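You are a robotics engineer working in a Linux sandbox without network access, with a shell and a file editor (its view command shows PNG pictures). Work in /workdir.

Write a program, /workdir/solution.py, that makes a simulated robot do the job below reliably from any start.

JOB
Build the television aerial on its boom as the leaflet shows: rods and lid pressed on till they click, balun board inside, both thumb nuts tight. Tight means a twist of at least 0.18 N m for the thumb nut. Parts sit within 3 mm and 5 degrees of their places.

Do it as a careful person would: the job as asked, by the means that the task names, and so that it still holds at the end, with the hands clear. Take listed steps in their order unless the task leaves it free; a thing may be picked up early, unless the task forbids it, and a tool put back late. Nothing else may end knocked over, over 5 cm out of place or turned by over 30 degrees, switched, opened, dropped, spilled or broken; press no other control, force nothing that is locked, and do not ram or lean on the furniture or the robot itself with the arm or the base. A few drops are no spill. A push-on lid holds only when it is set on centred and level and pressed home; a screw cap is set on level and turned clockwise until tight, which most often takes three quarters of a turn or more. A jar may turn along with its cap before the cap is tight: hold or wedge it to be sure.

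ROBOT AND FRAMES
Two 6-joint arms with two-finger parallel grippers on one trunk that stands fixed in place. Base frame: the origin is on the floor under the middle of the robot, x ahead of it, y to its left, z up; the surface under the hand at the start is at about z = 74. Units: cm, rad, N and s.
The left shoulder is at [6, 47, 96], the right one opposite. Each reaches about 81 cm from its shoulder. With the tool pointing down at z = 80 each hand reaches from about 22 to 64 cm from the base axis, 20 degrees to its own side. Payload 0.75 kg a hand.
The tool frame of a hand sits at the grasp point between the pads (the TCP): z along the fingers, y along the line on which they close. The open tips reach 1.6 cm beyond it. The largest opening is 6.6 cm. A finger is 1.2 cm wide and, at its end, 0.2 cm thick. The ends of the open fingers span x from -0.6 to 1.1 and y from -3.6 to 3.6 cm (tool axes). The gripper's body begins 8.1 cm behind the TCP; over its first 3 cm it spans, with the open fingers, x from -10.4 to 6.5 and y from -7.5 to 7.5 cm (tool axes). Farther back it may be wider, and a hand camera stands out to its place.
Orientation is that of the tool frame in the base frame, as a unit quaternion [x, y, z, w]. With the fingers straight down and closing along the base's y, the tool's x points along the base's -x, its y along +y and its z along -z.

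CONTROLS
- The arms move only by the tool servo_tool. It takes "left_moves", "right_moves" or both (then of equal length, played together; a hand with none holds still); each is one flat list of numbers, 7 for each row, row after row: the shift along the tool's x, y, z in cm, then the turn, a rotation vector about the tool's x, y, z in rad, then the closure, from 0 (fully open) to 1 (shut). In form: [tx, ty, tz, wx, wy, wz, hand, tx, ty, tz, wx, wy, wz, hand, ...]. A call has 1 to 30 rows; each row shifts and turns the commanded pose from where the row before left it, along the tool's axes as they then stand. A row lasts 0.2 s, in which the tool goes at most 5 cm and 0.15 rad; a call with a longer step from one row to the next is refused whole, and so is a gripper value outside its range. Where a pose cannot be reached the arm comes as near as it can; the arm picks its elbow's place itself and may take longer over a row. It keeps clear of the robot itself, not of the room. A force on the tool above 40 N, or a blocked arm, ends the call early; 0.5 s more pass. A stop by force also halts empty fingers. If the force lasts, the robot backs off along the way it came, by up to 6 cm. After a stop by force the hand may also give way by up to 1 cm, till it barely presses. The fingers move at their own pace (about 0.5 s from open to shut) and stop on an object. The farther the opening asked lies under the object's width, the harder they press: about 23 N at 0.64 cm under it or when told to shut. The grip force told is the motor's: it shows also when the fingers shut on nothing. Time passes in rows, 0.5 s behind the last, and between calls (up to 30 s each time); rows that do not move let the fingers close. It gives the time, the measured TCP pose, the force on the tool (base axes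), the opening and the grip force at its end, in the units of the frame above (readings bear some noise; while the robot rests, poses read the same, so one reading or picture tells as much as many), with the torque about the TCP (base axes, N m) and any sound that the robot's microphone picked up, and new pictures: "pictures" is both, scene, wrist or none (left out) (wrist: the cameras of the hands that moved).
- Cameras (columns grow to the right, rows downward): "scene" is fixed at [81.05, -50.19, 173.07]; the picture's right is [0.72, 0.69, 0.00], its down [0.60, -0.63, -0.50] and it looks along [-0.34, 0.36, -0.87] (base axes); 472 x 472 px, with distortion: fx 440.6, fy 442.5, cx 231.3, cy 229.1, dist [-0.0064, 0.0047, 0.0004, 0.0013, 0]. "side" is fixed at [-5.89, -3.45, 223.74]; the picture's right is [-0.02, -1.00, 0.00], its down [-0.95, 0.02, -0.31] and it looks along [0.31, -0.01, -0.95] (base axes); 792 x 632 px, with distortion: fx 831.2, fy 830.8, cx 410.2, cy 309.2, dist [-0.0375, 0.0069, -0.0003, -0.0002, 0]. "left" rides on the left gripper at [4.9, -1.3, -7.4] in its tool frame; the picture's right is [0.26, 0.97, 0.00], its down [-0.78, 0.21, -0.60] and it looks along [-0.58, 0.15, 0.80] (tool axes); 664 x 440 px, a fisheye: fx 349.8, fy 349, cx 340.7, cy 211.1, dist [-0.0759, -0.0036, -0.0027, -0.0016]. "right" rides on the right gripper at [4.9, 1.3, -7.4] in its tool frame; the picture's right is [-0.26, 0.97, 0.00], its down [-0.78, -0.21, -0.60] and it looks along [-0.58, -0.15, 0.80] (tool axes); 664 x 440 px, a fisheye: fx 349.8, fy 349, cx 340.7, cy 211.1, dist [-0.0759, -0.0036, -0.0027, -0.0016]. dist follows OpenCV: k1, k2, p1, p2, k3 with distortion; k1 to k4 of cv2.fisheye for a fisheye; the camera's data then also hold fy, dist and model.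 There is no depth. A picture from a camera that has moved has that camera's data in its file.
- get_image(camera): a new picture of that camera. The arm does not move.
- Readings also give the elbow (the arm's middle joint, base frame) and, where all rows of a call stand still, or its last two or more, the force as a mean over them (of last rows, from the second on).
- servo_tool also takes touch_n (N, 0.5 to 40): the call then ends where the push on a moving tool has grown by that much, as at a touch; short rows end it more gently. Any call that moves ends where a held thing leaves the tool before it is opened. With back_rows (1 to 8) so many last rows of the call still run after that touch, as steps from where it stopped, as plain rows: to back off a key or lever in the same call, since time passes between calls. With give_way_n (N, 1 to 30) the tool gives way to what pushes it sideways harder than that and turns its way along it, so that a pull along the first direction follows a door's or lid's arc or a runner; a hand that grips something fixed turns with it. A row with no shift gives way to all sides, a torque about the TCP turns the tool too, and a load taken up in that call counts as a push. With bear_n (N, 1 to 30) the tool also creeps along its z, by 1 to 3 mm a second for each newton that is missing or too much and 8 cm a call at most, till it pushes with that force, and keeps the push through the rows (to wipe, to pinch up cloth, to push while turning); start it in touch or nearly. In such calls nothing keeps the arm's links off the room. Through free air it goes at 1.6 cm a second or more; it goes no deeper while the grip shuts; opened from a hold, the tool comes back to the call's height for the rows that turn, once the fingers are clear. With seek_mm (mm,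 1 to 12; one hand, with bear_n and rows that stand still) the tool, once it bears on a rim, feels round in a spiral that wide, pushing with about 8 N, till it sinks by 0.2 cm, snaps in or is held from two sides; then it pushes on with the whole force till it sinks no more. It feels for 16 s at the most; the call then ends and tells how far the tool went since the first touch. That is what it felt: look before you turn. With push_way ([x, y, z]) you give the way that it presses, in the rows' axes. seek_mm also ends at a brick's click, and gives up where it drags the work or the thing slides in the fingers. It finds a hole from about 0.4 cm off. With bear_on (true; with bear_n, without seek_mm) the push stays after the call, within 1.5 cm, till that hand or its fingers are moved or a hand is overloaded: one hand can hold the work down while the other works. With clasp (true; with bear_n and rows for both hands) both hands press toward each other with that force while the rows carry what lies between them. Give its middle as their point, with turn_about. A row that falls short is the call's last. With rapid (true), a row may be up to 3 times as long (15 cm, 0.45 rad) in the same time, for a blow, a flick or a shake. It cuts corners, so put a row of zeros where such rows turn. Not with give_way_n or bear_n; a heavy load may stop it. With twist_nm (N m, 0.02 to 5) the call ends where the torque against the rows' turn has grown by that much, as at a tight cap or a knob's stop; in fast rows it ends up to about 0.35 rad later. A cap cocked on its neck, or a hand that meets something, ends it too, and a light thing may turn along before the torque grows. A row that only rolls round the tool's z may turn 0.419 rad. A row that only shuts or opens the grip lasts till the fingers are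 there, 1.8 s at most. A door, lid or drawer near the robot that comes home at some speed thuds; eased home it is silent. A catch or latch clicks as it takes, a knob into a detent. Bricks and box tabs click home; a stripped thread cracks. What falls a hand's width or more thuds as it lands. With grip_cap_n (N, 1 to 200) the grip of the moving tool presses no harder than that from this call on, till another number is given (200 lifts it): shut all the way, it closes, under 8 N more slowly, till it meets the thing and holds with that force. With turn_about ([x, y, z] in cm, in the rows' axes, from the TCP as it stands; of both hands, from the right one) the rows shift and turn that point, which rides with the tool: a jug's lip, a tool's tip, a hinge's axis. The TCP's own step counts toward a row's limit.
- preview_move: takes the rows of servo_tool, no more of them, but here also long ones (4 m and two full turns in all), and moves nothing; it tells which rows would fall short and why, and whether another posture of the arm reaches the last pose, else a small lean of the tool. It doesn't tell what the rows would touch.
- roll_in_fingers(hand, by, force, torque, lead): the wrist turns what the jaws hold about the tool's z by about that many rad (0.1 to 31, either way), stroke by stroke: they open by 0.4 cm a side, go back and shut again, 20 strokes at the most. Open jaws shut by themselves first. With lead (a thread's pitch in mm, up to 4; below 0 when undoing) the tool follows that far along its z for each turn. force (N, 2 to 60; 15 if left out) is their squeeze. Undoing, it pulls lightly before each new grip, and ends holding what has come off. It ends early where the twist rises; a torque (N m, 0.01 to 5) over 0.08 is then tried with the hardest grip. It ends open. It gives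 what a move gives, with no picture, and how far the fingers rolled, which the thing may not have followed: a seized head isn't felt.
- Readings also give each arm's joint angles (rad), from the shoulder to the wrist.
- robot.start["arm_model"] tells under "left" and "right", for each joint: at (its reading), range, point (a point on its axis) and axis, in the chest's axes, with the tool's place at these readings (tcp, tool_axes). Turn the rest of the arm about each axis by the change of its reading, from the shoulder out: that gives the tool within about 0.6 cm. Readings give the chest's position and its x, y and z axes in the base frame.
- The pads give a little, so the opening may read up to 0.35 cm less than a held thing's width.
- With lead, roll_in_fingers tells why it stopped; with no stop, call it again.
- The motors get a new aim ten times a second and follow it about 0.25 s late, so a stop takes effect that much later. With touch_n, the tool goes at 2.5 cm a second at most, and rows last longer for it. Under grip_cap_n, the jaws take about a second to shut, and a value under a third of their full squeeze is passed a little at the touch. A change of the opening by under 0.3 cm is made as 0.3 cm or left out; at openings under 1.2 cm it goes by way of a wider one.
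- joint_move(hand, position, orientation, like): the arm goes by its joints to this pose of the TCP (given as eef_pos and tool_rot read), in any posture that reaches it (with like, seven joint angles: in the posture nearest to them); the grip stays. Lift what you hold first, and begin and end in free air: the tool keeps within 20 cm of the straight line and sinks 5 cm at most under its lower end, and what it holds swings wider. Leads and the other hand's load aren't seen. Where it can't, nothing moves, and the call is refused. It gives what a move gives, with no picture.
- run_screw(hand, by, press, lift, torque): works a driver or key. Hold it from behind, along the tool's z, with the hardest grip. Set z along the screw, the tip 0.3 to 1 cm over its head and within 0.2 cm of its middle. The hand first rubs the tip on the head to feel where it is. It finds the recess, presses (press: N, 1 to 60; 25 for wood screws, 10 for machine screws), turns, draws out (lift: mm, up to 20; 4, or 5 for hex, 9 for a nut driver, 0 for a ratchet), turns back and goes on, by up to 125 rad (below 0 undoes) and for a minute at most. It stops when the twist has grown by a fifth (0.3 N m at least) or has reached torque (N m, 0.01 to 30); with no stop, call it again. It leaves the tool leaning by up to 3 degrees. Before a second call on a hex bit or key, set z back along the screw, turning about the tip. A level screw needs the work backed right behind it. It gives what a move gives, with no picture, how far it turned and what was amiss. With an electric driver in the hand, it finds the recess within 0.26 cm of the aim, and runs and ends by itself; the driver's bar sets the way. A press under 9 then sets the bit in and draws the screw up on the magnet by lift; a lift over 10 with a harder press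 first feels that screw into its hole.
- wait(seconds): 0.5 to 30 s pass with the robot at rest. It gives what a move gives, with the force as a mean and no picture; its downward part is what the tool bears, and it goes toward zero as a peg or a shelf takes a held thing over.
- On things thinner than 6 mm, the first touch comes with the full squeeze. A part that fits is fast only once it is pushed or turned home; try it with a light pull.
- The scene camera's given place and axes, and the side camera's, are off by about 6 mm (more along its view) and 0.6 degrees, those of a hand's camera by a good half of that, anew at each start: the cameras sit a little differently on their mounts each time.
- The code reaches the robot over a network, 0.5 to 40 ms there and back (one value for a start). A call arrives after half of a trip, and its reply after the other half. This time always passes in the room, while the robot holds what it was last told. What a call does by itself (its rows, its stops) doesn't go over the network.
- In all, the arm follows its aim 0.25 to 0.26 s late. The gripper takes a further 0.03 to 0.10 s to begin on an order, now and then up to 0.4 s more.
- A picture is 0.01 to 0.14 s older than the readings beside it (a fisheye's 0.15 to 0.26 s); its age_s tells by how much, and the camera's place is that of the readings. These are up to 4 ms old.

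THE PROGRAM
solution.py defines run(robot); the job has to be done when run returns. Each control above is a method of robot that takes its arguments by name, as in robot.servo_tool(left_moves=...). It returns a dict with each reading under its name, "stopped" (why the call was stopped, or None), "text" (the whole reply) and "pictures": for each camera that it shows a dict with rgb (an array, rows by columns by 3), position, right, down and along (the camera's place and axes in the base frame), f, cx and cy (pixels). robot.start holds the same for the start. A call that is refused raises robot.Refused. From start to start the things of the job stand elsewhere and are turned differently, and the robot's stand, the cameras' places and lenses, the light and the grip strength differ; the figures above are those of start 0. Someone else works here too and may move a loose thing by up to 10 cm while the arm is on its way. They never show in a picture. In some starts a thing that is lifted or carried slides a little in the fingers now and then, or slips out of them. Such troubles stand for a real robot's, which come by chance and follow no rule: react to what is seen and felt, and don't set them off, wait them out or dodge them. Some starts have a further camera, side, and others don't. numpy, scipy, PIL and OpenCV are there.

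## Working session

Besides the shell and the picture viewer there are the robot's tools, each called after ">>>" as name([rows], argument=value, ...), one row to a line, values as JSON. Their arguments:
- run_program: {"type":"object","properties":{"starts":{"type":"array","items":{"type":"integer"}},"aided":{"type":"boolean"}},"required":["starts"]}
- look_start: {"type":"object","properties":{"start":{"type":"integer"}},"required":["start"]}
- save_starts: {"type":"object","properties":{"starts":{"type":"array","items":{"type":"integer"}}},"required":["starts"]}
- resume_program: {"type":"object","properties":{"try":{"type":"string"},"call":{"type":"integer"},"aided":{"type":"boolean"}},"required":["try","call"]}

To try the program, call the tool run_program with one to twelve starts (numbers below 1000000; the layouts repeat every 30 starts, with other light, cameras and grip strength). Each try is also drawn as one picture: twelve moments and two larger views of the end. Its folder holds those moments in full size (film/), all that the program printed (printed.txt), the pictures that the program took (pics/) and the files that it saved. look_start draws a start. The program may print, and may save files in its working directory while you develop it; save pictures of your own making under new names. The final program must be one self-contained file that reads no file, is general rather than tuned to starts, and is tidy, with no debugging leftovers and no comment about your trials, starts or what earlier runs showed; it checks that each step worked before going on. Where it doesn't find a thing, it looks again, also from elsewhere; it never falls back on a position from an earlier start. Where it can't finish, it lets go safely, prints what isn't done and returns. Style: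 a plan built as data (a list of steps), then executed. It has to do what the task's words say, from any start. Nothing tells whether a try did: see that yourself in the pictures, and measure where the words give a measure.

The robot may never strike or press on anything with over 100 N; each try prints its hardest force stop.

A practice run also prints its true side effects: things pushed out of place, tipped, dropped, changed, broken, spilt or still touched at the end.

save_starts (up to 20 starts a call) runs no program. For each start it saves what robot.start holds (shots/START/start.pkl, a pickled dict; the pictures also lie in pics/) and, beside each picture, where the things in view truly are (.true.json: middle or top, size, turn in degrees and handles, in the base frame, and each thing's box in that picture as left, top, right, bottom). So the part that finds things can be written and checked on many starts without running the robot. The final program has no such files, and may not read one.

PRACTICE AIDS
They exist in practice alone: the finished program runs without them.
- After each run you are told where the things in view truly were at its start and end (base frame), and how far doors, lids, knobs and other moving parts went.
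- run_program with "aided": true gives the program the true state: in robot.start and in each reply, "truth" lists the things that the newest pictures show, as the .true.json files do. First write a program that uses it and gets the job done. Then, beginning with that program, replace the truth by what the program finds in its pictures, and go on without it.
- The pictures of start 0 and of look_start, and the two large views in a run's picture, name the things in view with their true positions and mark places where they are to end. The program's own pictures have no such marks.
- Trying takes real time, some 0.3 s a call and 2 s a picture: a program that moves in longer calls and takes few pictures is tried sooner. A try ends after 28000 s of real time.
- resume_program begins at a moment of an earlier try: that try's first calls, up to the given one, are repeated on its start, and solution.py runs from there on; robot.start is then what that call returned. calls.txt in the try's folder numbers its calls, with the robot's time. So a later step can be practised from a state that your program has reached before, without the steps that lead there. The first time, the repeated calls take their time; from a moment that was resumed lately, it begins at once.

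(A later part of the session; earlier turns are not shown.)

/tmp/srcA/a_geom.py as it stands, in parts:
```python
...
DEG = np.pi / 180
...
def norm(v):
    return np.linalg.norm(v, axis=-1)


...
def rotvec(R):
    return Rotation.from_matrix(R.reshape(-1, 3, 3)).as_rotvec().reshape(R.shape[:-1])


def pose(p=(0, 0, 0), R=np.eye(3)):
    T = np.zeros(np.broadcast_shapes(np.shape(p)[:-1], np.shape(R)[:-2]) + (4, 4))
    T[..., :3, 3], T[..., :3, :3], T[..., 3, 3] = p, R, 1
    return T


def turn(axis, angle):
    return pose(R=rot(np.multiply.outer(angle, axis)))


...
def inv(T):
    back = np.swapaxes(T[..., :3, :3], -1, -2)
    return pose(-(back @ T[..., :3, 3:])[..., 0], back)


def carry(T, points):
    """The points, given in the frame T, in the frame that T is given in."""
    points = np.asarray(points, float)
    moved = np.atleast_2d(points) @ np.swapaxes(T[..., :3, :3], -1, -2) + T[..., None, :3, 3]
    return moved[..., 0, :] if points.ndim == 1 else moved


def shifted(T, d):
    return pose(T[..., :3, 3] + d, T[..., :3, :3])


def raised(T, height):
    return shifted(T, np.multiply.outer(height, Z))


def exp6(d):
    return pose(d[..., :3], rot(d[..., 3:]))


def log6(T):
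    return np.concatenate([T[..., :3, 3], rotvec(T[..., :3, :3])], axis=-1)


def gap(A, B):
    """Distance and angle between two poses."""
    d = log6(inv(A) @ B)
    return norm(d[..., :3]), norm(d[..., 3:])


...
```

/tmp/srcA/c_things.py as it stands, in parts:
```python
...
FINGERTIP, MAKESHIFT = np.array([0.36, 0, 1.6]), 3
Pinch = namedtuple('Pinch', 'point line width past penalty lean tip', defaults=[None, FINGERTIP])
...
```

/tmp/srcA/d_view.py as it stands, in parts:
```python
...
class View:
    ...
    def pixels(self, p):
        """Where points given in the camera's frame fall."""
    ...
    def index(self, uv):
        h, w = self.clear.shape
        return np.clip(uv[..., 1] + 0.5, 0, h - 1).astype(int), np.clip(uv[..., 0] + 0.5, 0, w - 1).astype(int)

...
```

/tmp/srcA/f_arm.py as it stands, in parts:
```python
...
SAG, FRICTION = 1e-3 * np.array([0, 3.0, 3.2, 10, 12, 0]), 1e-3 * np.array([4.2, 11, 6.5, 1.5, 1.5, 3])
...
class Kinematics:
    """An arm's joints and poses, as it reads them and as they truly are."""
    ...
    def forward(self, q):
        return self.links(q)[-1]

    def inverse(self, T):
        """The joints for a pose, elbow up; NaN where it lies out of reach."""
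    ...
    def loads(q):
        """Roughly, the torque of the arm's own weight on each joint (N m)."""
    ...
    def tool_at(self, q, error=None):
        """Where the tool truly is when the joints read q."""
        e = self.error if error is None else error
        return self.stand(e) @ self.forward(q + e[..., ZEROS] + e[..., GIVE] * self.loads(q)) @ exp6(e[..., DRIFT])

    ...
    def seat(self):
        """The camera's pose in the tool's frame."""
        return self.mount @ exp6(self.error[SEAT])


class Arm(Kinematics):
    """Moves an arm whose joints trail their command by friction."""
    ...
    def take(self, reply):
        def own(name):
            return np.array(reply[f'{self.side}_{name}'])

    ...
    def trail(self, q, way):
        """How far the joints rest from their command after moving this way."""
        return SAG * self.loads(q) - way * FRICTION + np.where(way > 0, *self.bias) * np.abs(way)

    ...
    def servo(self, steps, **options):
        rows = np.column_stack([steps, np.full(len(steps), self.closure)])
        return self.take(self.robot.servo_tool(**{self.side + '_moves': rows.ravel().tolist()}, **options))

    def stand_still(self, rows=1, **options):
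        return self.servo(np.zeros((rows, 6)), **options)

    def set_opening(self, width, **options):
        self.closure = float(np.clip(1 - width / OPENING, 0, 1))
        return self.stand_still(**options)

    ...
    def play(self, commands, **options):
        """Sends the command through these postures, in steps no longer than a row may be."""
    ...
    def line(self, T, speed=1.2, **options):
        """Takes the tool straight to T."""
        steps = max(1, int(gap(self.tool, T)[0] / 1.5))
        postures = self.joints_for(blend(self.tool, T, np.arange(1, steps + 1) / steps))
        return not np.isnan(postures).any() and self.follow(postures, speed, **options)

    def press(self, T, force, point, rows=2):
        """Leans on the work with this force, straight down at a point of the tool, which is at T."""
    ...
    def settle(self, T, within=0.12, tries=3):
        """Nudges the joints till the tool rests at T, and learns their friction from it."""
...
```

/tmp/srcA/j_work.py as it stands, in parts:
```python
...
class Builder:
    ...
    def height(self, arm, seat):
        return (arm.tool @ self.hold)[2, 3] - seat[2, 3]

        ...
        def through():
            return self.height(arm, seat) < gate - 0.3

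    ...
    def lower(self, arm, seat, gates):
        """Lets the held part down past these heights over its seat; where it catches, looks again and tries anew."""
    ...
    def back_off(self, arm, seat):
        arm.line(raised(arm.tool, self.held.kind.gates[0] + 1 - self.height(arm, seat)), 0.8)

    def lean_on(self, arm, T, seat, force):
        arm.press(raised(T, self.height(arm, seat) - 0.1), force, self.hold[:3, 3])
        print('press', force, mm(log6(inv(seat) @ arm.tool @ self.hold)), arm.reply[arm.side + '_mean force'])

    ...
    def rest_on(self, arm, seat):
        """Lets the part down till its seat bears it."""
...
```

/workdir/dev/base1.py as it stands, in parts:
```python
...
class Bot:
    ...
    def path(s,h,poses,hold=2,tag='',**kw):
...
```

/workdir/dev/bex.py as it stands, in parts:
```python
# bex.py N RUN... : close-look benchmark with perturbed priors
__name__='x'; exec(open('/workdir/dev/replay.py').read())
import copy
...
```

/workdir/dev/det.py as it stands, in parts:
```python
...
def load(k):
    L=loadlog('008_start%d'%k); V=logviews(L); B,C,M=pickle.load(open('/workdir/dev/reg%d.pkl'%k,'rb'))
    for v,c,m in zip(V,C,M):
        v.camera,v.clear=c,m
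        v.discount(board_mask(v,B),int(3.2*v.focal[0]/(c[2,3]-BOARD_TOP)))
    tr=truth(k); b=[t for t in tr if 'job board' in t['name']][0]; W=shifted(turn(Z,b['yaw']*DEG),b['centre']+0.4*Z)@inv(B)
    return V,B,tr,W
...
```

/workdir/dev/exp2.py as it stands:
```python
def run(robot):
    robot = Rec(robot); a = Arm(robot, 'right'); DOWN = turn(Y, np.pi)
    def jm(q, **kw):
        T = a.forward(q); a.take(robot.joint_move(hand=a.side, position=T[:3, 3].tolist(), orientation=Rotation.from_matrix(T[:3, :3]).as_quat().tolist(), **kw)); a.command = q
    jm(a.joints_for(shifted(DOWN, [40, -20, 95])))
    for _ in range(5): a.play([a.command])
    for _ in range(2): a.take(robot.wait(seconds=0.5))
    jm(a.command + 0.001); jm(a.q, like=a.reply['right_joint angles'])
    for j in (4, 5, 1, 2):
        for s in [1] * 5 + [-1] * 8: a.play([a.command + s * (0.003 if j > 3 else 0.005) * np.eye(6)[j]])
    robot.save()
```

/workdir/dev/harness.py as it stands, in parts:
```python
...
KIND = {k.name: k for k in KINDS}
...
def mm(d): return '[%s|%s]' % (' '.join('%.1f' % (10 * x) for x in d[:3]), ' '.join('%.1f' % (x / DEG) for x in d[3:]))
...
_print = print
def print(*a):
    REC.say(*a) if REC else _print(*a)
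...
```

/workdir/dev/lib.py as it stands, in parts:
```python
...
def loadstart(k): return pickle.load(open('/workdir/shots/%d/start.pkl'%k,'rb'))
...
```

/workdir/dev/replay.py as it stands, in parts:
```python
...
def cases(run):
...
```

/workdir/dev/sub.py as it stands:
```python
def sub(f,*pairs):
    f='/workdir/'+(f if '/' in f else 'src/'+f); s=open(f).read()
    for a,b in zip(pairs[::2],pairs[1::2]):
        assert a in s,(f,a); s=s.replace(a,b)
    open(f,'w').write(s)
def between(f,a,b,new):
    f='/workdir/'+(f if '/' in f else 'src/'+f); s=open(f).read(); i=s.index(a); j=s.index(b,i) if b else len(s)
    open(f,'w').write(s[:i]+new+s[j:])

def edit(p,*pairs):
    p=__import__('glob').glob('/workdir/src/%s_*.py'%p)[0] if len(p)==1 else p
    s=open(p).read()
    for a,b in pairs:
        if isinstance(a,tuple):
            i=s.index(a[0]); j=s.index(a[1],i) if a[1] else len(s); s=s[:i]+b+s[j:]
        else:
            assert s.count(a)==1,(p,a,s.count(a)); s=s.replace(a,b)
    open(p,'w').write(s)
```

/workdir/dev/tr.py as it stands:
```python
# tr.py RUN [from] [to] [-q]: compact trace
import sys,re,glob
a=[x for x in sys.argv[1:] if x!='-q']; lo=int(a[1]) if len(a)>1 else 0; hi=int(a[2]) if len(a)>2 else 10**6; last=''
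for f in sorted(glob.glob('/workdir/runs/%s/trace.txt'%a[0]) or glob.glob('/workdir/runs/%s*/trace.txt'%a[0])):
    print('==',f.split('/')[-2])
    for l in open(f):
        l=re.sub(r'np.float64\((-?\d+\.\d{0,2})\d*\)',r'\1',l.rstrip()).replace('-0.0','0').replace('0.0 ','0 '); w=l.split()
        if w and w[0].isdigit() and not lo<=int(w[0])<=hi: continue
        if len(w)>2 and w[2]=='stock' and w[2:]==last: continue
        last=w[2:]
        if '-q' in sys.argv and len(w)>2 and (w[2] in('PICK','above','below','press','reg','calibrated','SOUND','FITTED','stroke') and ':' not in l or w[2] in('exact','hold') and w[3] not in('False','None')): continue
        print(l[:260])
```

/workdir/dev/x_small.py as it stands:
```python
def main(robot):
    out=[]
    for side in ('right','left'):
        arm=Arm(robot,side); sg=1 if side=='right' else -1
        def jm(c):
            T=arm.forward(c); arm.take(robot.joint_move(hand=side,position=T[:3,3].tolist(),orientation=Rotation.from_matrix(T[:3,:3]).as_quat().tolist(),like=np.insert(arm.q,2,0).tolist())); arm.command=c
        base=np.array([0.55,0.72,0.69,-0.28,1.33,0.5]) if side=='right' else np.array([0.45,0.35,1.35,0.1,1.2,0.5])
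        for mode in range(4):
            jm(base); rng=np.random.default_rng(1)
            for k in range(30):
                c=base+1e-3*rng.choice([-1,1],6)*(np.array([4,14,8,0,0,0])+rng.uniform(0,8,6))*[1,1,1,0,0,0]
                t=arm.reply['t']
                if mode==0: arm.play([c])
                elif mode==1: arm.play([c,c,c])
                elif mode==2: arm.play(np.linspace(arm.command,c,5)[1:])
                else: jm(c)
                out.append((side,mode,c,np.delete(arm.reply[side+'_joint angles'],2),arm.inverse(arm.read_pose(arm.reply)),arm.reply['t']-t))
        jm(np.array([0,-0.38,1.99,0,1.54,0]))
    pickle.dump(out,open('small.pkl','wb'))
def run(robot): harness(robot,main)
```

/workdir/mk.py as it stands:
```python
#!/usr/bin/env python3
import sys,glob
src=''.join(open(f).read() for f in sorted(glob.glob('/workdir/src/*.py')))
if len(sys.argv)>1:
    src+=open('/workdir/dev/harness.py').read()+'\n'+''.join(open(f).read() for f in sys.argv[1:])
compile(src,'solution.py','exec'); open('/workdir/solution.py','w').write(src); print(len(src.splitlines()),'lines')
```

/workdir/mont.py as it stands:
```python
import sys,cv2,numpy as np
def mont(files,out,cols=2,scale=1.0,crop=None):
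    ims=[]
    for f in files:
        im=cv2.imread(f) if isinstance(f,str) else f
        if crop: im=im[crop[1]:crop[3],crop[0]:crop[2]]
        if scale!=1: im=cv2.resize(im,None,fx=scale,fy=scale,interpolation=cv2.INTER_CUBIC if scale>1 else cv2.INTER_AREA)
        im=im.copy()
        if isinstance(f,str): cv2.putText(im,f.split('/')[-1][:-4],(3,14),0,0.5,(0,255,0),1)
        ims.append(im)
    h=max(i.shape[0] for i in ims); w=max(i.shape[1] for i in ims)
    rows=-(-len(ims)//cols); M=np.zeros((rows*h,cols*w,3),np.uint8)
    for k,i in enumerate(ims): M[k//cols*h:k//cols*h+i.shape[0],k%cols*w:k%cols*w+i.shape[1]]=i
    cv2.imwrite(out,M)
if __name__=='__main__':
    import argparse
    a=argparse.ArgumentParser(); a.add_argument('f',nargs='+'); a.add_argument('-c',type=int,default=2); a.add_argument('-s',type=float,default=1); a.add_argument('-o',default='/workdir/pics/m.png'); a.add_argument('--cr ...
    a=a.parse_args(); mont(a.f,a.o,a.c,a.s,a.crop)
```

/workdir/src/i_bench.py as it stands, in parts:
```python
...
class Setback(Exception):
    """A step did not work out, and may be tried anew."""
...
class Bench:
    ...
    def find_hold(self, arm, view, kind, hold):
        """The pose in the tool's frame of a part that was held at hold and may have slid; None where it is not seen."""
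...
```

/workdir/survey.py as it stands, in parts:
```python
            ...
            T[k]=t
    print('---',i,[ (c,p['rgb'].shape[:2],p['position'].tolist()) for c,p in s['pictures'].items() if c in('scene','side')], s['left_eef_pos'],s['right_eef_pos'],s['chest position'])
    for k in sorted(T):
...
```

```bash
cd /workdir && export OMP_NUM_THREADS=1; python3 dev/tr.py 020_start46 610 860 -q | cut -c1-150 | grep -v "press \|reg " | head -70; cat dev/multi.py | head -30
```

```text
== 020_start46
706 1345 felt [-0.1 -0.4 6.2|-0.1 -0.1 0] [ 4.  -7.3 -1.7]
# multi.py RUN:call,call RUN:call ... [s=scale] [c=cols] [raw] [crop=x0,y0,x1,y1]
exec(open('/workdir/dev/lib.py').read())
O=dict(a.split('=') for a in sys.argv[1:] if '=' in a); ims=[]
for a in sys.argv[1:]:
    if ':' not in a: continue
    run,calls=a.split(':'); L=loadlog(run); off=int(O.get('off',0))
    for i in map(int,calls.split(',')):
        im=shown(L[i-off],float(O.get('s',1)),crop='crop' in O and list(map(int,O['crop'].split(','))),things='raw' not in sys.argv).copy(); cv2.putText(im,'%s %d'%(run,i),(5,20),0,0.5,(255,255,255),2); ims.append(im)
mont(ims,'/workdir/pics/m.png',int(O.get('c',2)))
```

```bash
cd /workdir && export OMP_NUM_THREADS=1; awk '$1>=610 && $1<=860' runs/020_start46/trace.txt | cut -c1-150 | grep -v "press [0-9]" | head -80
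```

```text
611 1169 press on the four long rods: the long rod does not go on
612 1170   hold [-0.1 -0.0 0.1|0.0 0.1 -0.0] sup 0.80 fill 0.88 n 136 w 1.7
614 1178   hold [0.0 -0.1 -0.1|0.1 0.5 0.1] sup 0.92 fill 0.91 n 136 w 1.7
618 1185 PICK long rod right at [ 34. -11.] lean 19 19 w 1.8 to [46.  1. 82.]
620 1194   exact True [-2.3 -1.7 -5.6|-3.8 3.0 0.5] sup 0.89 fill 0.81 n 113
630 1217   hold [-0.1 -0.2 -3.7|-0.3 3.7 0.3] sup 0.90 fill 0.98 n 142 w 1.72
638 1225   hold [0.1 0.0 -0.1|-0.0 -0.3 -0.1] sup 0.89 fill 0.97 n 140 w 1.7
644 1233 above [-0.1 -0.0 16.3|0.0 -0.1 0.2]
645 1235 below [0.6 -0.8 3.0|-0.4 -0.5 0.1] [-0.9 -2.1  0.5]
652 1245 press on the four long rods: the long rod does not click
653 1246   hold [0.0 0.0 -0.1|0.1 -0.0 -0.0] sup 0.89 fill 0.99 n 139 w 1.7
656 1260   hold [-0.3 -0.1 0.2|-0.2 -0.1 -0.3] sup 0.93 fill 0.98 n 140 w 1.7
661 1267 PICK long rod right at [ 34. -11.] lean 19 19 w 1.8 to [32.  7. 75.]
663 1276   exact True [0.5 2.1 -2.0|-0.4 -0.6 -0.4] sup 0.94 fill 0.81 n 126
673 1292   hold [-0.2 -0.0 -0.1|0.1 0.1 -0.3] sup 0.97 fill 0.84 n 136 w 1.7
678 1298 PICK long rod left at [32.  7.] lean 30 30 w 1.8 to [46.  1. 82.]
681 1310   exact True [-0.8 -0.4 -3.9|-0.6 0.8 -1.7] sup 0.58 fill 0.79 n 128
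690 1325   hold [-0.1 0.2 -0.8|0.1 -0.4 0.0] sup 0.96 fill 0.96 n 132 w 1.68
698 1333   hold [0.1 -0.0 -0.3|0.1 -0.0 0.1] sup 0.94 fill 0.97 n 132 w 1.68
704 1340 above [0.1 -1.0 15.2|-0.1 -0.4 -0.1]
705 1341 below [2.7 0.1 10.6|0.1 -0.9 -0.2] [-1.8  2.4  3.2]
706 1345 felt [-0.1 -0.4 6.2|-0.1 -0.1 -0.0] [ 4.  -7.3 -1.7]
710 1349 above [-0.3 0.4 10.2|-0.0 0.2 -0.1]
711 1351 below [0.4 0.1 0.7|0.1 -0.2 -0.4] [-0.9  1.2  2.1]
717 1360 press on the four long rods: the long rod does not click
718 1362   hold [0.0 -0.0 -0.1|0.1 -0.0 0.1] sup 0.94 fill 0.96 n 132 w 1.68
720 1368   hold [-0.2 -0.1 0.3|-0.0 -0.3 0.0] sup 0.97 fill 0.89 n 132 w 1.68
723 1373 PICK long rod left at [32. 13.] lean 30 30 w 1.8 to [46.  1. 82.]
725 1382   exact True [1.0 2.1 -3.0|0.2 -0.0 -0.1] sup 0.86 fill 0.82 n 96
736 1400   hold [-0.0 0.1 -0.6|-0.1 -0.2 0.2] sup 0.85 fill 0.89 n 118 w 1.68
744 1408   hold [0.2 -0.0 -0.3|-0.2 0.0 0.0] sup 0.86 fill 0.91 n 117 w 1.68
752 1417   hold [0.1 -0.0 -0.2|-0.1 0.0 0.1] sup 0.84 fill 0.85 n 115 w 1.68
755 1421 above [0.0 -0.1 16.0|-0.1 -0.2 0.0]
756 1423 below [-2.1 1.1 6.0|-0.1 -0.1 -0.1] [-1.5  0.4  3.8]
763 1430 press on the four long rods: the long rod does not go on
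764 1431   hold [0.1 0.0 -0.1|-0.1 0.0 -0.0] sup 0.85 fill 0.89 n 116 w 1.68
766 1438   hold [-0.1 0.1 0.1|0.0 -0.0 -0.2] sup 0.93 fill 0.93 n 116 w 1.68
770 1445 PICK long rod left at [32. 13.] lean 30 30 w 1.8 to [46.  1. 82.]
772 1455   exact True [-0.9 -1.2 -4.0|-1.1 0.2 0.5] sup 0.67 fill 0.74 n 117
780 1469   hold [-0.3 0.1 -1.0|-0.1 -0.0 0.4] sup 0.93 fill 0.95 n 132 w 1.68
788 1477   hold [0.1 -0.0 -0.4|0.1 0.1 0.0] sup 0.95 fill 0.95 n 132 w 1.68
792 1482 above [-0.0 -0.2 15.8|-0.0 -0.1 -0.2]
793 1484 below [-0.2 -0.5 4.7|-0.0 -0.2 -0.5] [ 1.1 -0.5  1.4]
798 1488 above [-0.2 0.2 9.4|0.1 0.2 -0.3]
799 1490 below [0.6 0.2 0.5|0.2 -0.2 -0.2] [-0.1  0.4  2.4]
805 1500 press on the four long rods: the long rod does not click
806 1501   hold [0.3 -0.0 -0.2|0.2 -0.6 -0.1] sup 0.94 fill 0.95 n 132 w 1.68
808 1508   hold [-0.2 -0.1 0.2|0.0 -0.2 0.0] sup 0.99 fill 0.82 n 132 w 1.68
812 1514 PICK long rod left at [33. 13.] lean 30 30 w 1.8 to [46.  1. 82.]
814 1524   exact True [0.5 1.4 -2.1|0.1 -0.1 0.2] sup 0.89 fill 0.89 n 98
821 1535   hold [0.1 -0.0 0.3|-0.2 -0.1 -0.0] sup 0.87 fill 0.84 n 118 w 1.68
827 1542 above [-0.0 0.8 13.8|-0.1 -0.2 0.2]
828 1543 below [-1.6 1.3 6.6|0.1 -0.1 -0.1] [-0.5 -0.4  7.7]
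836 1551   hold [-0.1 -0.0 0.1|-0.0 -0.1 0.1] sup 0.88 fill 0.89 n 118 w 1.68
842 1557 above [1.0 -0.6 18.1|0.1 -0.0 -0.2]
843 1559 below [-0.5 1.1 6.8|0.2 -0.1 -0.4] [ 1.2 -0.2  1. ]
849 1564 above [-1.1 1.4 8.5|0.2 -0.1 0.3]
850 1566 below [-0.1 1.0 0.5|0.1 -0.5 0.2] [-2.7  3.8  2.1]
852 1569 SOUND heard snap
856 1574 FITTED [0.9 1.0 -0.8|0.8 0.2 -0.1] (np.float64(0.89364465767259), np.float64(111.07887952800633), np.float64(0.9318960695374834))
856 1574 PICK dipole left at [51. 39.] lean 20 19 w 5.0 to [ 33. -11.  75.]
858 1580   exact True [1.0 -0.3 -1.3|0.2 -0.6 0.1] sup 0.94 fill 0.98 n 342
```

```bash
cd /workdir && python3 - <<'EOF'
s=open('dev/x_small.py').read()
s=s.replace("def jm(c):","def jm(c,like=None):").replace("like=np.insert(arm.q,2,0).tolist())","like=np.insert(arm.q if like is None else like,2,0).tolist())")
s=s.replace("""                if mode==0: arm.play([c])
                elif mode==1: arm.play([c,c,c])
                elif mode==2: arm.play(np.linspace(arm.command,c,5)[1:])
                else: jm(c)
""","""                if mode==0: jm(c,c)
                elif mode==1: jm(c,c); arm.stand_still()
                elif mode==2: jm(c,c); arm.stand_still(); jm(c,c)
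                else: arm.play([c],rapid=True)
""").replace("range(30)","range(24)")
open('dev/x_small2.py','w').write(s)
EOF
./mk.py dev/x_small2.py
```

```text
2193 lines
```

>>> run_program(starts=[46], aided=true)

```text
start 46: the program ran to its end; ended at 260 s after 346 calls; force stops 0; side effects: none; picture: runs/022_start46/film.png
truly, at the start (base frame, cm): dipole middle [50.5, 36.9, 76.2], turned -90.0 degrees; balun board middle [50.8, 47.1, 75.9], turned 129.0 degrees; reflector grid middle [49.0, -32.3, 80.2], turned -90.0 degrees; short director rod middle [28.3, 26.0, 75.6], turned 166.0 degrees; short director rod middle [27.6, 0.8, 75.3], turned 180.0 degrees; short director rod middle [38.7, -15.1, 75.7], turned 179.0 degrees; short director rod middle [29.9, -40.9, 75.7], turned -35.0 degrees; long director rod middle [67.0, 27.2, 75.0], turned -6.0 degrees; long director rod middle [54.1, 0.2, 75.7], turned 9.0 degrees; long director rod middle [59.9, -20.1, 75.7], turned 10.0 degrees; long director rod middle [54.0, -38.0, 76.3], turned 90.0 degrees; dipole lid middle [44.0, 48.8, 75.9], turned 176.0 degrees; thumb nut middle [40.1, -44.2, 75.3], turned -97.0 degrees; thumb nut middle [42.5, -38.8, 76.1], turned 30.0 degrees; aerial boom middle [46.0, 2.5, 80.0], turned -90.0 degrees; blue job board middle [46.0, 2.5, 74.4], turned -90.0 degrees
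truly, at the end (base frame, cm): dipole middle [50.5, 36.9, 76.2], turned -90.0 degrees; balun board middle [50.8, 47.1, 75.9], turned 129.0 degrees; reflector grid middle [49.0, -32.3, 80.2], turned -90.0 degrees; short director rod middle [28.3, 26.0, 75.6], turned 166.0 degrees; short director rod middle [27.6, 0.8, 75.3], turned 180.0 degrees; short director rod middle [38.7, -15.1, 75.7], turned 179.0 degrees; short director rod middle [29.9, -40.9, 75.7], turned -35.0 degrees; long director rod middle [67.0, 27.2, 75.0], turned -6.0 degrees; long director rod middle [54.1, 0.2, 75.7], turned 9.0 degrees; long director rod middle [59.9, -20.1, 75.7], turned 10.0 degrees; long director rod middle [54.0, -38.0, 76.3], turned 90.0 degrees; dipole lid middle [44.0, 48.8, 75.9], turned 176.0 degrees; thumb nut middle [40.1, -44.2, 75.3], turned -97.0 degrees; thumb nut middle [42.5, -38.8, 76.1], turned 30.0 degrees
```

```bash
cd /workdir && export OMP_NUM_THREADS=1; cat > /tmp/a.py <<'EOF'
exec(open('/workdir/dev/lib.py').read())
for run in('022_start46',):
    O=pickle.load(open('/workdir/runs/%s/small.pkl'%run,'rb'))
    for side in('right','left'):
        for mode in range(4):
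            R=[o for o in O if o[0]==side and o[1]==mode]; c=np.array([o[2] for o in R]); J=np.array([o[3] for o in R]); lag=1e3*(J-c-SAG*Kinematics.loads(J))
            way=np.sign(np.diff(c,axis=0)); moved=np.abs(np.diff(J,axis=0))>0.0025; lag=lag[1:]
            s=''
            for j in range(3):
                for w in(1,-1):
                    m=(way[:,j]==w)&moved[:,j]; s+=' %5.1f±%.1f(%d)'%(lag[m,j].mean(),lag[m,j].std(),m.sum()) if m.any() else '       -     '
                s+=' |'
            _print(run[-2:],side[0],mode,'t %.2f'%np.mean([o[5] for o in R]),s,lag[:,3:].mean(0).round(1),lag[:,3:].std(0).round(1))
EOF
python3 /tmp/a.py
```

```text
46 r 0 t 0.75   -4.5±1.2(6)   4.3±1.0(5) |  -8.3±8.8(6)  18.6±2.9(6) | -10.0±2.6(5)  -5.4±3.7(8) | [-0.4  2.6 -0.3] [1.7 4.  1. ]
46 r 1 t 1.47   -3.6±0.9(6)   2.7±1.6(6) |  -5.0±10.4(8)  17.4±3.6(6) |  -6.9±4.4(7)  -4.7±4.4(8) | [ 0.8  1.1 -2.3] [1.6 4.5 1. ]
46 r 2 t 2.20   -3.3±1.5(6)   3.0±1.8(6) | -12.7±2.3(9)  11.0±8.0(6) |  -4.9±6.5(6)  -3.7±4.6(9) | [ 0.4  0.8 -1.9] [1.9 4.4 1. ]
46 r 3 t 0.79   -3.3±1.7(7)   2.7±0.7(5) | -11.1±10.0(6)   8.8±9.5(7) |  -2.0±4.7(6)   1.8±8.4(10) | [ 0.5 -1.9 -0.6] [2.  5.3 0.8]
46 l 0 t 0.75   -3.8±2.0(5)   5.8±0.2(3) | -11.5±2.1(9)  15.0±2.0(7) |  -8.4±0.3(3)   0.8±4.3(6) | [ 0.2  2.  -0.3] [1.5 2.7 1.3]
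46 l 1 t 1.48   -3.7±1.7(5)   3.9±0.9(5) |  -9.6±1.8(8)  13.5±2.1(7) |  -8.9±4.0(6)   1.8±1.9(5) | [-0.   1.4 -1.1] [1.5 2.2 1.2]
46 l 2 t 2.20   -5.1±0.9(7)   3.5±1.7(4) | -10.4±3.2(7)  12.5±1.9(6) |  -7.6±4.8(6)  -1.5±3.6(7) | [ 0.6  1.5 -2.3] [1.6 3.1 1. ]
46 l 3 t 0.73   -3.9±2.2(6)   5.7±1.1(4) | -11.6±2.8(9)  12.9±1.6(6) |  -5.8±5.3(6)   1.9±5.2(5) | [-0.2  0.8 -0.1] [1.6 2.7 1.4]
```

```bash
cd /workdir && cp -r src /tmp/src_old && python3 - <<'EOF'
import sys; sys.path.insert(0,'dev')
from sub import edit
edit('f',
(('# A joint rests off its command','COMPLIANCE ='),'''# A joint rests off its command by its sag (rad for each N m) and by friction against the way that it came (rad, and
# more for each N m); a joint that has been moved scatters about that place.
SAG, FRICTION = 1e-3 * np.array([0, 3.05, 3.0, 10, 11, 0]), 1e-3 * np.array([4.4, 0.5, 6, 1.5, 1.5, 3])
BINDING, SCATTER = 1e-3 * np.array([0, 1.7, 0, 0, 0, 0]), 1e-3 * np.array([1.3, 2, 2, 0, 0, 0])
'''),
("0.0, np.zeros((2, 6)), False, False","0.0, np.zeros(6), False, False"),
(('        return SAG * self.loads(q) - way','    def servo('),'''        loads = self.loads(q)
        return SAG * loads - way * (FRICTION + BINDING * np.abs(loads)) + self.bias

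    def lose_step(self):
        """Notes that the robot has moved the command on its own."""
        self.command, self.in_step = self.q - self.trail(self.q, 0), False

    def reset_command(self, command):
        """Sets the command anew, to a posture close by; that also clears the drift that rows of steps leave in it."""
        T = self.forward(command)
        try:
            reply = self.robot.joint_move(hand=self.side, position=T[:3, 3].tolist(), like=np.insert(self.q, 2, 0).tolist(),
                                          orientation=Rotation.from_matrix(T[:3, :3]).as_quat().tolist())
        except self.robot.Refused:
            return self.play([command])
        self.command, self.in_step = command, True
        if self.take(reply)['stopped']:
            self.lose_step()
        return self.in_step

    def regain_step(self):
        """Sets the command to where the arm rests; the hand must be in free air."""
        self.reset_command(self.q - self.trail(self.q, 0))

'''),
("        self.bias, self.way = self.bias * np.exp(-travel / 60), way\n","        self.bias = self.bias * np.exp(-travel / 30)\n"),
(('    def settle(',None),'''    def settle(self, T, within=0.12, tries=3, point=FINGERTIP, upright=1.0):
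        """Nudges as few of the heavy joints as will do, till a point of the tool rests where it would with the tool at T.

        An error in height counts by the weight upright."""
        def miss(q):
            tool = self.tool_at(q)
            return np.concatenate([(carry(tool, point) - carry(T, point)) * [1, 1, upright],
                                   9 * rotvec(tool[..., :3, :3] @ T[:3, :3].T)], axis=-1)

        for _ in range(tries):
            off, options = miss(self.q), []
            if norm(off) < within:
                break
            for heavy in itertools.product([0, 1], repeat=3):
                slope = (miss(self.q + 1e-4 * np.diag(heavy + (1, 1, 1))) - off).T / 1e-4
                nudge = -np.linalg.solve(slope.T @ slope + np.eye(6), slope.T @ off)
                options.append((np.sum((off + slope @ nudge) ** 2) + np.sum((slope * SCATTER) ** 2), nudge))
            nudge = min(options, key=lambda option: option[0])[1]
            goal, way = self.q + nudge, np.sign(nudge) * (np.abs(nudge) > 5e-4)
            if not self.reset_command(goal - self.trail(goal, way)):
                return False
            self.bias = self.bias + 0.25 * np.clip(self.q - goal, -0.008, 0.008)
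        return norm(miss(self.q)) < 4 * within
'''))
EOF
cat > dev/mc.py <<'EOF'
# Monte-Carlo of settle with friction bands and command noise
exec(open('/workdir/dev/lib.py').read())
rng=np.random.default_rng(0)
class Robot:
    class Refused(Exception): pass
    def __init__(s,q):
        s.start=loadstart(0); s.K=Kinematics(s.start,'right'); s.q=q; s.n=0; s.off=1e-3*rng.normal(size=6)*[.5,1.5,2,1,1.5,.5]; s.db=1e-3*rng.normal(size=6)*[.5,1,1.5,.3,.3,.5]; s.T=s.K.forward(q-SAG*s.K.loads(q))
    def go(s,noise=1):
        c=s.K.inverse(shifted(s.T,noise*.08*rng.normal(size=3))@turn(noise*1.2e-3*rng.normal(size=3),1.)); L=s.K.loads(s.q); m=c+1e-3*np.array([0,3.05,3.0,10,11,0])*L+s.off; b=1e-3*np.array([4.4,.5+1.7*L[1],6,1.5,1.5,3])+s.db
        s.q=np.clip(s.q,m-b,m+b)
    def rep(s):
        r=dict(s.start); T=s.K.forward(s.q); r['right_eef_pos']=T[:3,3]; r['right_tool_rot']=Rotation.from_matrix(T[:3,:3]).as_quat(); r['right_joint angles']=np.insert(np.round(s.q/1.53e-3)*1.53e-3,2,0); r['stopped']=None; r['text']=''; s.n+=1; return r
    def servo_tool(s,right_moves,**k):
        R=np.reshape(right_moves,(-1,7)); s.T=shifted(s.T,.017*rng.normal(size=3))
        for r in R: s.T=s.T@exp6(r[:6]); s.go(0)
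        s.go(); return s.rep()
    def joint_move(s,hand,position,orientation,like): s.T=pose(position,Rotation.from_quat(orientation).as_matrix()); s.go(); return s.rep()
new='reset_command' in dir(Arm)
for name,q0 in(('far',[0.96,0.95,0.69,-0.28,1.33,.5]),('mid',[0.7,0.64,1.21,0.07,1.3,.5])):
  for mode in('pick','gate'):
    E=[]
    for k in range(150):
        q=np.array(q0); r=Robot(q); arm=Arm(r,'right'); arm.take(r.rep()); arm.in_step=False; arm.regain_step(); T=shifted(arm.tool,rng.normal(size=3)*.2-.7*Z); arm.line(T); n=r.n; pt=np.array([0,0,3.])
        if mode=='pick': ok=arm.settle(T,tries=4)
        else: ok=arm.settle(T,0.09,3,pt,0.3) if new else arm.settle(T,0.06,5)
        n=r.n-n
        if mode=='gate': T=raised(T,-.85); arm.line(T,.4,slack=.13)
        d=carry(arm.tool_at(r.q),pt)-carry(T,pt); E.append((ok,n,10*norm(d[:2]),10*abs(d[2]),gap(arm.tool,T)[1]/DEG))
    E=np.array(E); _print(name,mode,'ok %.2f calls %.1f'%tuple(E[:,:2].mean(0)),'lat',np.percentile(E[:,2],[50,90,99]),'z',np.percentile(E[:,3],[50,90,99]),'deg',np.percentile(E[:,4],[50,90,99]))
EOF
export OMP_NUM_THREADS=1; SRC=/tmp/src_old python3 dev/mc.py; python3 dev/mc.py
```

```text
far pick ok 0.97 calls 2.5 lat [0.82 1.74 2.88] z [0.65 3.14 5.57] deg [0.22 0.39 0.65]
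far gate ok 0.74 calls 4.4 lat [1.05 2.64 4.45] z [1.79 4.51 7.88] deg [0.3  0.59 0.81]
mid pick ok 1.00 calls 1.6 lat [0.7  1.19 1.97] z [0.51 1.08 2.49] deg [0.16 0.3  0.45]
mid gate ok 0.93 calls 3.9 lat [0.77 1.97 3.18] z [0.91 2.14 3.47] deg [0.2  0.36 0.59]
far pick ok 0.97 calls 2.1 lat [0.54 1.26 2.07] z [0.65 2.34 5.36] deg [0.23 0.44 0.57]
far gate ok 1.00 calls 1.5 lat [1.2  2.59 3.94] z [2.51 5.11 7.71] deg [0.33 0.61 1.01]
mid pick ok 0.99 calls 1.5 lat [0.57 1.01 2.32] z [0.52 1.12 2.91] deg [0.21 0.41 0.59]
mid gate ok 1.00 calls 1.1 lat [1.01 2.17 3.2 ] z [1.11 2.95 4.55] deg [0.21 0.44 0.55]
```

```bash
cd /workdir && python3 - <<'EOF'
import sys; sys.path.insert(0,'dev')
from sub import edit
edit('f',('''        self.reset_command(self.q - self.trail(self.q, 0))
''','''        if not self.in_step:
            self.reset_command(self.q - self.trail(self.q, 0))
'''),('"""Sets the command to where the arm rests; the hand must be in free air."""','"""Where the command is not known, sets it to where the arm rests; the hand must be in free air."""'))
edit('c',("Pinch((0, 0, 2.25), X, 1.8, 0.5, 0, 42)","Pinch((0, 0, 2.35), X, 1.8, 0.5, 0, 42)"))
edit('j',
("if through() or not (arm.line(above) and arm.settle(above, 0.06, 5)):","if through() or not (arm.line(above) and arm.settle(above, 0.09, 3, self.hold[:3, 3], 0.3)):"),
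(('    def lean_on(','    def rest_on('),'''    def lean_on(self, arm, seat, force):
        arm.press(raised(seat @ inv(self.hold), self.height(arm, seat) - 0.1), force, self.hold[:3, 3])
        print('press', force, mm(log6(inv(seat) @ arm.tool @ self.hold)), arm.reply[arm.side + '_mean force'])

    def press_till_click(self, arm, seat, forces):
        for force in forces:
            if not arm.clicked:
                self.lean_on(arm, seat, force)
        arm.press(arm.tool, 0, self.hold[:3, 3])
        return arm.clicked

    def take_higher(self, arm):
        """Takes a part that rests on its seat anew, so that the fingertips cannot bear on the seat."""
        T, resting = raised(arm.tool, 0.3), arm.tool @ self.hold
        arm.set_opening(arm.width + 0.7)
        if arm.line(T):
            arm.settle(T)
        arm.set_opening(0)
        self.hold = inv(arm.tool) @ resting

    def press_on(self, arm, seat):
        """Presses the part on till it clicks."""
        arm.clicked = False
        T = self.lower(arm, seat, self.held.kind.gates)
        if self.height(arm, seat) > 0.3:
            arm.line(raised(T, 0.1), 0.5)
        if not self.press_till_click(arm, seat, (6, 14, 20)) and self.height(arm, seat) < 0.25:
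            self.take_higher(arm)
        if not (arm.clicked or self.press_till_click(arm, seat, (14, 23, 32))):
            self.back_off(arm, seat)
            raise Setback(f'the {self.held.kind.name} does not click')

'''),
("self.lean_on(arm, T, seat, 2)\n        if self.height","self.lean_on(arm, seat, 2)\n        if self.height"),
("self.lean_on(arm, S @ inv(self.hold), seat, 2)","self.lean_on(arm, S, 2)"),
("def regrip(arm, begin, centre):","def regrip(arm, begin, within):"),
('''        if centre:
            arm.settle(begin, 0.08, 4)
''','''        arm.settle(begin, within, 3, upright=0.4)
'''),
("self.regrip(arm, begin, not turned)","self.regrip(arm, begin, 0.15 if turned else 0.1)"),
("self.regrip(arm, begin, True)","self.regrip(arm, begin, 0.1)"))
EOF
for x in "35 622 640" "42 770 790" "46 1240 1256" "42 490 505" "34 684 700" "42 268 280" "39 305 316" "39 485 495"; do set -- $x; echo == $x; awk -v a=$2 -v b=$3 '$1>=a && $1<=b' runs/020_start$1/trace.txt | cut -c1-150; done
```

```text
== 35 622 640
622 1063   hold [0.3 -0.3 -1.3|-0.0 0.9 -0.0] sup 0.85 fill 0.84 n 57 w 2.4
626 1067 PICK thumb nut right at [34.  1.] lean 0 0 w 2.56 to [ 48. -25.  84.]
629 1079   exact True [-5.2 5.3 -1.1|10.5 10.8 -0.2] sup 1.00 fill 0.98 n 39
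629 1079 tighten the dipole's thumb nut: the thumb nut lies differently
629 1079 PICK thumb nut right at [34.  2.] lean 15 0 w 2.56 to [ 48. -25.  84.]
631 1084   exact True [5.4 -4.8 1.9|-7.9 -9.3 -0.2] sup 0.89 fill 0.79 n 62
631 1084 tighten the dipole's thumb nut: the thumb nut lies differently
631 1084 PICK thumb nut right at [34.  1.] lean 2 0 w 2.56 to [ 48. -25.  84.]
633 1088   exact True [-0.8 0.3 0.3|-0.1 -0.4 -0.1] sup 0.90 fill 0.90 n 55
== 42 770 790
770 1505 above [-0.2 0.5 20.7|0.2 0.0 -0.1]
771 1507 below [-0.2 1.6 14.7|0.4 -0.0 -0.0] [0.3 0.3 0.8]
773 1510 press 2 [0.2 0.5 -0.6|0.1 -0.1 0.1] [0.54, 0.99, 5.33]
776 1513 FITTED [-0.7 1.0 -0.2|0.5 0.2 0.1] (np.float64(0.8366166321702452), np.float64(274.5319889320233), np.float64(0.9316566732717967))
776 1513 PICK thumb nut right at [ 27. -27.] lean 19 19 w 2.56 to [ 35. -28.  76.]
779 1529   exact True [-0.3 3.6 4.3|12.5 5.4 0.1] sup 0.52 fill 0.94 n 64
779 1529 tighten the reflector's thumb nut: the thumb nut lies differently
779 1529 PICK thumb nut right at [ 27. -26.] lean 15 9 w 2.56 to [ 35. -29.  76.]
782 1540   exact True [-23.4 -0.1 20.4|-2.0 85.1 -0.1] sup 0.93 fill 0.92 n 79
782 1540 tighten the reflector's thumb nut: the thumb nut lies differently
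782 1540 PICK thumb nut right at [ 28. -24.] lean 10 9 w 2.56 to [ 51. -31.  78.]
784 1552   exact True [0.5 -0.7 0.1|-0.9 -0.1 0.2] sup 0.77 fill 0.81 n 83
== 46 1240 1256
1240 2247 above [0.2 -1.1 21.1|-0.1 -0.2 0.2]
1241 2249 below [0.0 -0.8 12.3|-0.1 -0.1 0.1] [ 0.  -0.8  0.9]
1243 2252 press 2 [-0.8 -0.0 -0.4|0.0 0.1 0.0] [0.45, 0.85, 6.68]
1246 2257 FITTED [-0.7 0.1 0.9|0.7 -0.3 -0.0] (np.float64(0.662366931294227), np.float64(264.7132403948214), np.float64(0.9298257234847103))
1246 2257 PICK thumb nut right at [ 42. -44.] lean 9 10 w 2.56 to [ 49. -37.  76.]
1248 2264   exact True [1.8 -0.0 -1.7|3.0 6.3 0.4] sup 0.73 fill 0.98 n 66
1248 2264 tighten the reflector's thumb nut: the thumb nut lies differently
1248 2264 tighten the reflector's thumb nut: no way to bring a thumb nut to its place
1252 2285 stock 14
1252 2285 PICK thumb nut right at [ 42. -44.] lean 10 9 w 2.56 to [ 49. -37.  76.]
1254 2298   exact True [3.5 0.6 -2.0|1.1 -1.9 0.1] sup 0.71 fill 0.96 n 66
== 42 490 505
500 999   hold [0.7 0.0 0.2|0.7 -4.1 0.3] sup 0.92 fill 0.91 n 423 w 4.94
500 999 set the dipole on its stud: the dipole has slid too far in the fingers
501 1001   hold [-0.0 -0.0 0.0|0.2 -0.1 0.1] sup 0.93 fill 0.89 n 422 w 4.94
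503 1004   hold [0.0 0.1 -0.0|0.1 0.0 -0.1] sup 0.95 fill 0.89 n 423 w 4.94
== 34 684 700
693 1312   hold [2.3 0.1 8.2|-0.2 47.0 0.4] sup 0.77 fill 0.91 n 159 w 2.5
693 1312 press on the four long rods: the long rod has slid too far in the fingers
694 1313   hold [-0.2 -0.0 0.2|0.1 -0.3 -0.1] sup 0.75 fill 0.92 n 157 w 2.5
697 1324   hold [0.1 0.0 -0.1|0.1 0.1 -0.1] sup 0.84 fill 0.91 n 159 w 2.5
700 1328 PICK long rod right at [ 34. -27.] lean 0 0 w 2.6 to [ 42. -47.  76.]
== 42 268 280
268 604   exact True [0.5 1.5 -1.1|0.3 1.0 -0.2] sup 0.85 fill 0.86 n 167
275 617   hold None w 2.52
278 621 PICK short rod left at [36. 17.] lean 0 0 w 1.8 to [48. 15. 82.]
280 627   exact True [-1.6 0.2 -0.4|0.1 -0.3 0.1] sup 0.90 fill 0.87 n 116
== 39 305 316
306 656   exact True [-1.5 -0.8 -1.2|-0.2 6.1 0.2] sup 0.70 fill 0.77 n 169
312 673   hold None w 2.52
== 39 485 495
491 1014   hold None w 2.52
```

```bash
cd /workdir && export OMP_NUM_THREADS=1; python3 dev/multi.py 020_start35:629,631,633 020_start42:779,782,784,275 020_start39:312,491 c=3 crop=120,0,560,330 s=1.1
```

```text
(no output)
```

View /workdir/pics/m.png

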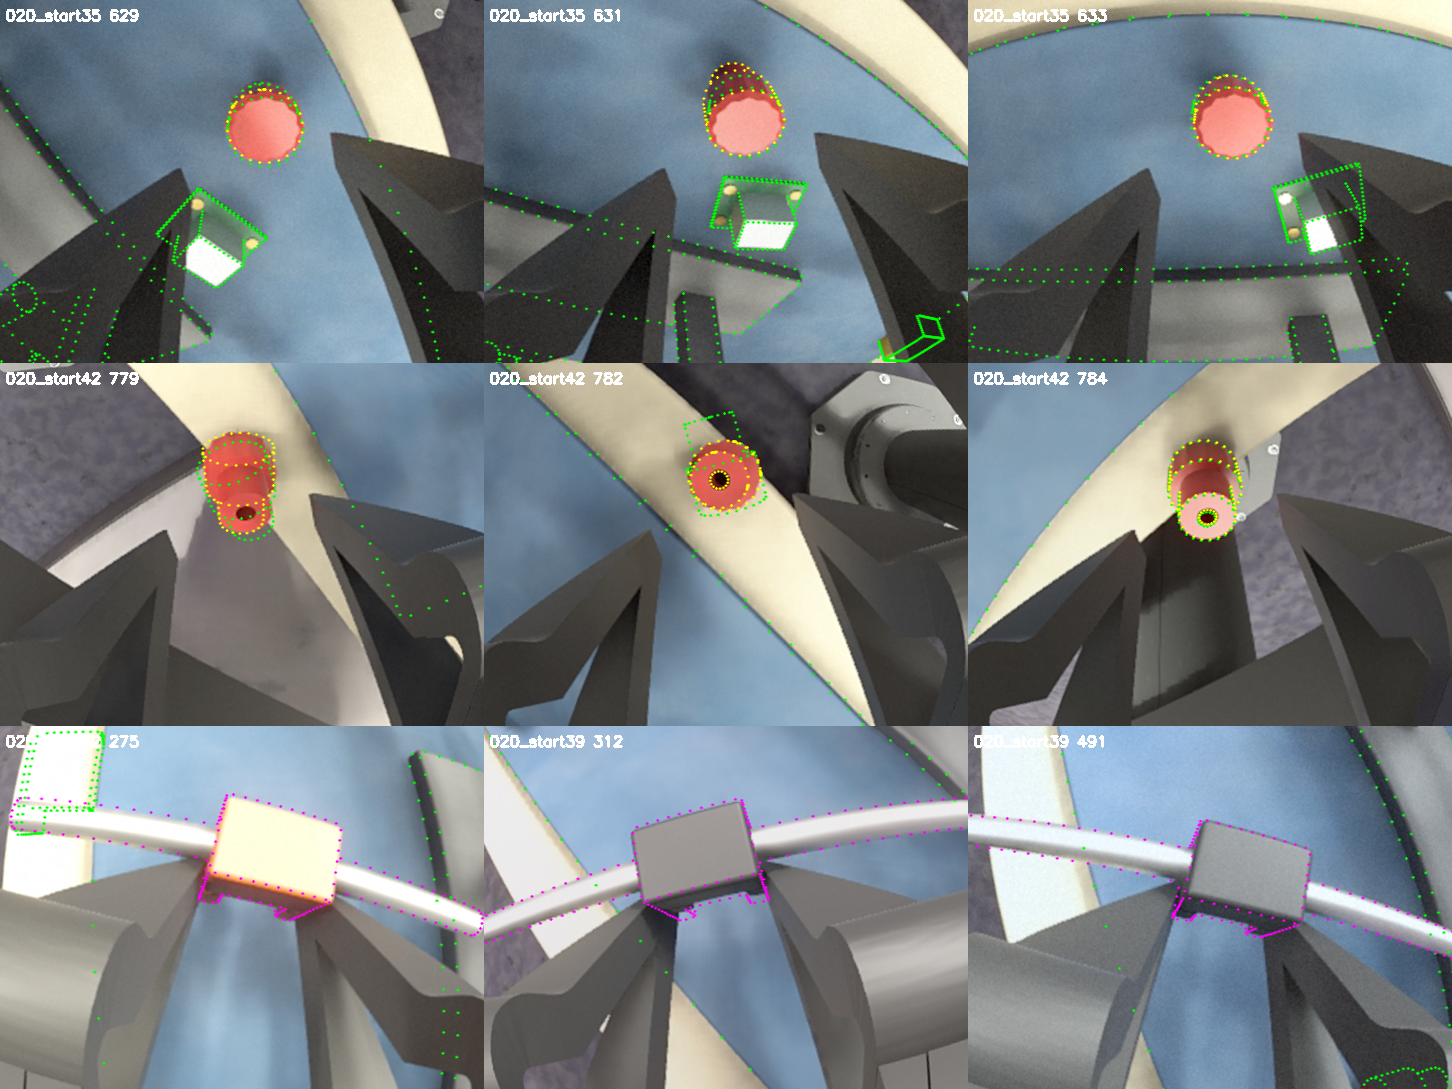

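```bash
cd /workdir && export OMP_NUM_THREADS=1; grep -h "cannot make\|hold None" runs/019*/trace.txt runs/020*/trace.txt | wc -l; grep -h "cannot make" runs/019*/trace.txt runs/020*/trace.txt; cat > /tmp/a.py <<'EOF'
__name__='x'; exec(open('/workdir/dev/replay.py').read())
_c=convincing
for run,calls in(('020_start42',[275]),('020_start39',[312,491])):
    for i,N,v,arm,bench,said in cases(run):
        if i in calls:
            kind=KIND[N['hold'][0]]; convincing=lambda f:True; f=bench.find_hold(arm,v,kind,N['hold0']); _print(run,i,f[1:],mm(log6(inv(N['hold0'])@f.T)))
            uv=v.pixels(carry(inv(arm.seat)@f.T,[[0,0,3.1],[.9,0,2.3],[-.9,0,2.3]])); hsv=cv2.cvtColor(cv2.blur(v.rgb,(7,7)).astype(np.float32)/255,cv2.COLOR_RGB2HSV); _print(hsv[v.index(uv)])
EOF
python3 /tmp/a.py; grep -h "  hold" runs/020*/trace.txt | awk '{for(i=1;i<=NF;i++) if($i=="fill") print $(i-1), $(i+1)}' | sort -k2 -n | head -20 | tr '\n' ';'
```

```text
3
020_start42 275 (np.float64(0.8763948130371016), np.float64(166.22343442323276), np.float64(0.4813107080185608)) [-0.2 0.0 0.5|-0.1 -1.3 -0.0]
[[60.    0.16  1.  ]
 [60.    0.15  1.  ]
 [ 2.93  0.44  0.36]]
020_start39 312 (np.float64(0.8800171987722529), np.float64(178.74118724419998), np.float64(0.4952553527644774)) [2.6 -0.2 0.8|-0.1 -7.1 -0.3]
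[[ 15.     0.06   0.53]
 [ 20.     0.07   0.54]
 [222.86   0.13   0.21]]
020_start39 491 (np.float64(0.8308612829357864), np.float64(180.12089980785314), np.float64(0.4510422784242712)) [0.5 -0.1 0.3|0.0 -0.9 -0.1]
[[195.     0.06   0.56]
 [193.33   0.06   0.58]
 [216.     0.24   0.16]]
0.84 0.52;0.84 0.56;0.85 0.56;0.85 0.56;0.83 0.68;0.84 0.71;0.56 0.74;0.89 0.74;0.93 0.76;0.93 0.76;0.83 0.77;0.88 0.78;0.90 0.78;0.75 0.79;0.75 0.79;0.80 0.79;0.85 0.80;0.85 0.80;0.90 0.80;0.82 0.81;
```

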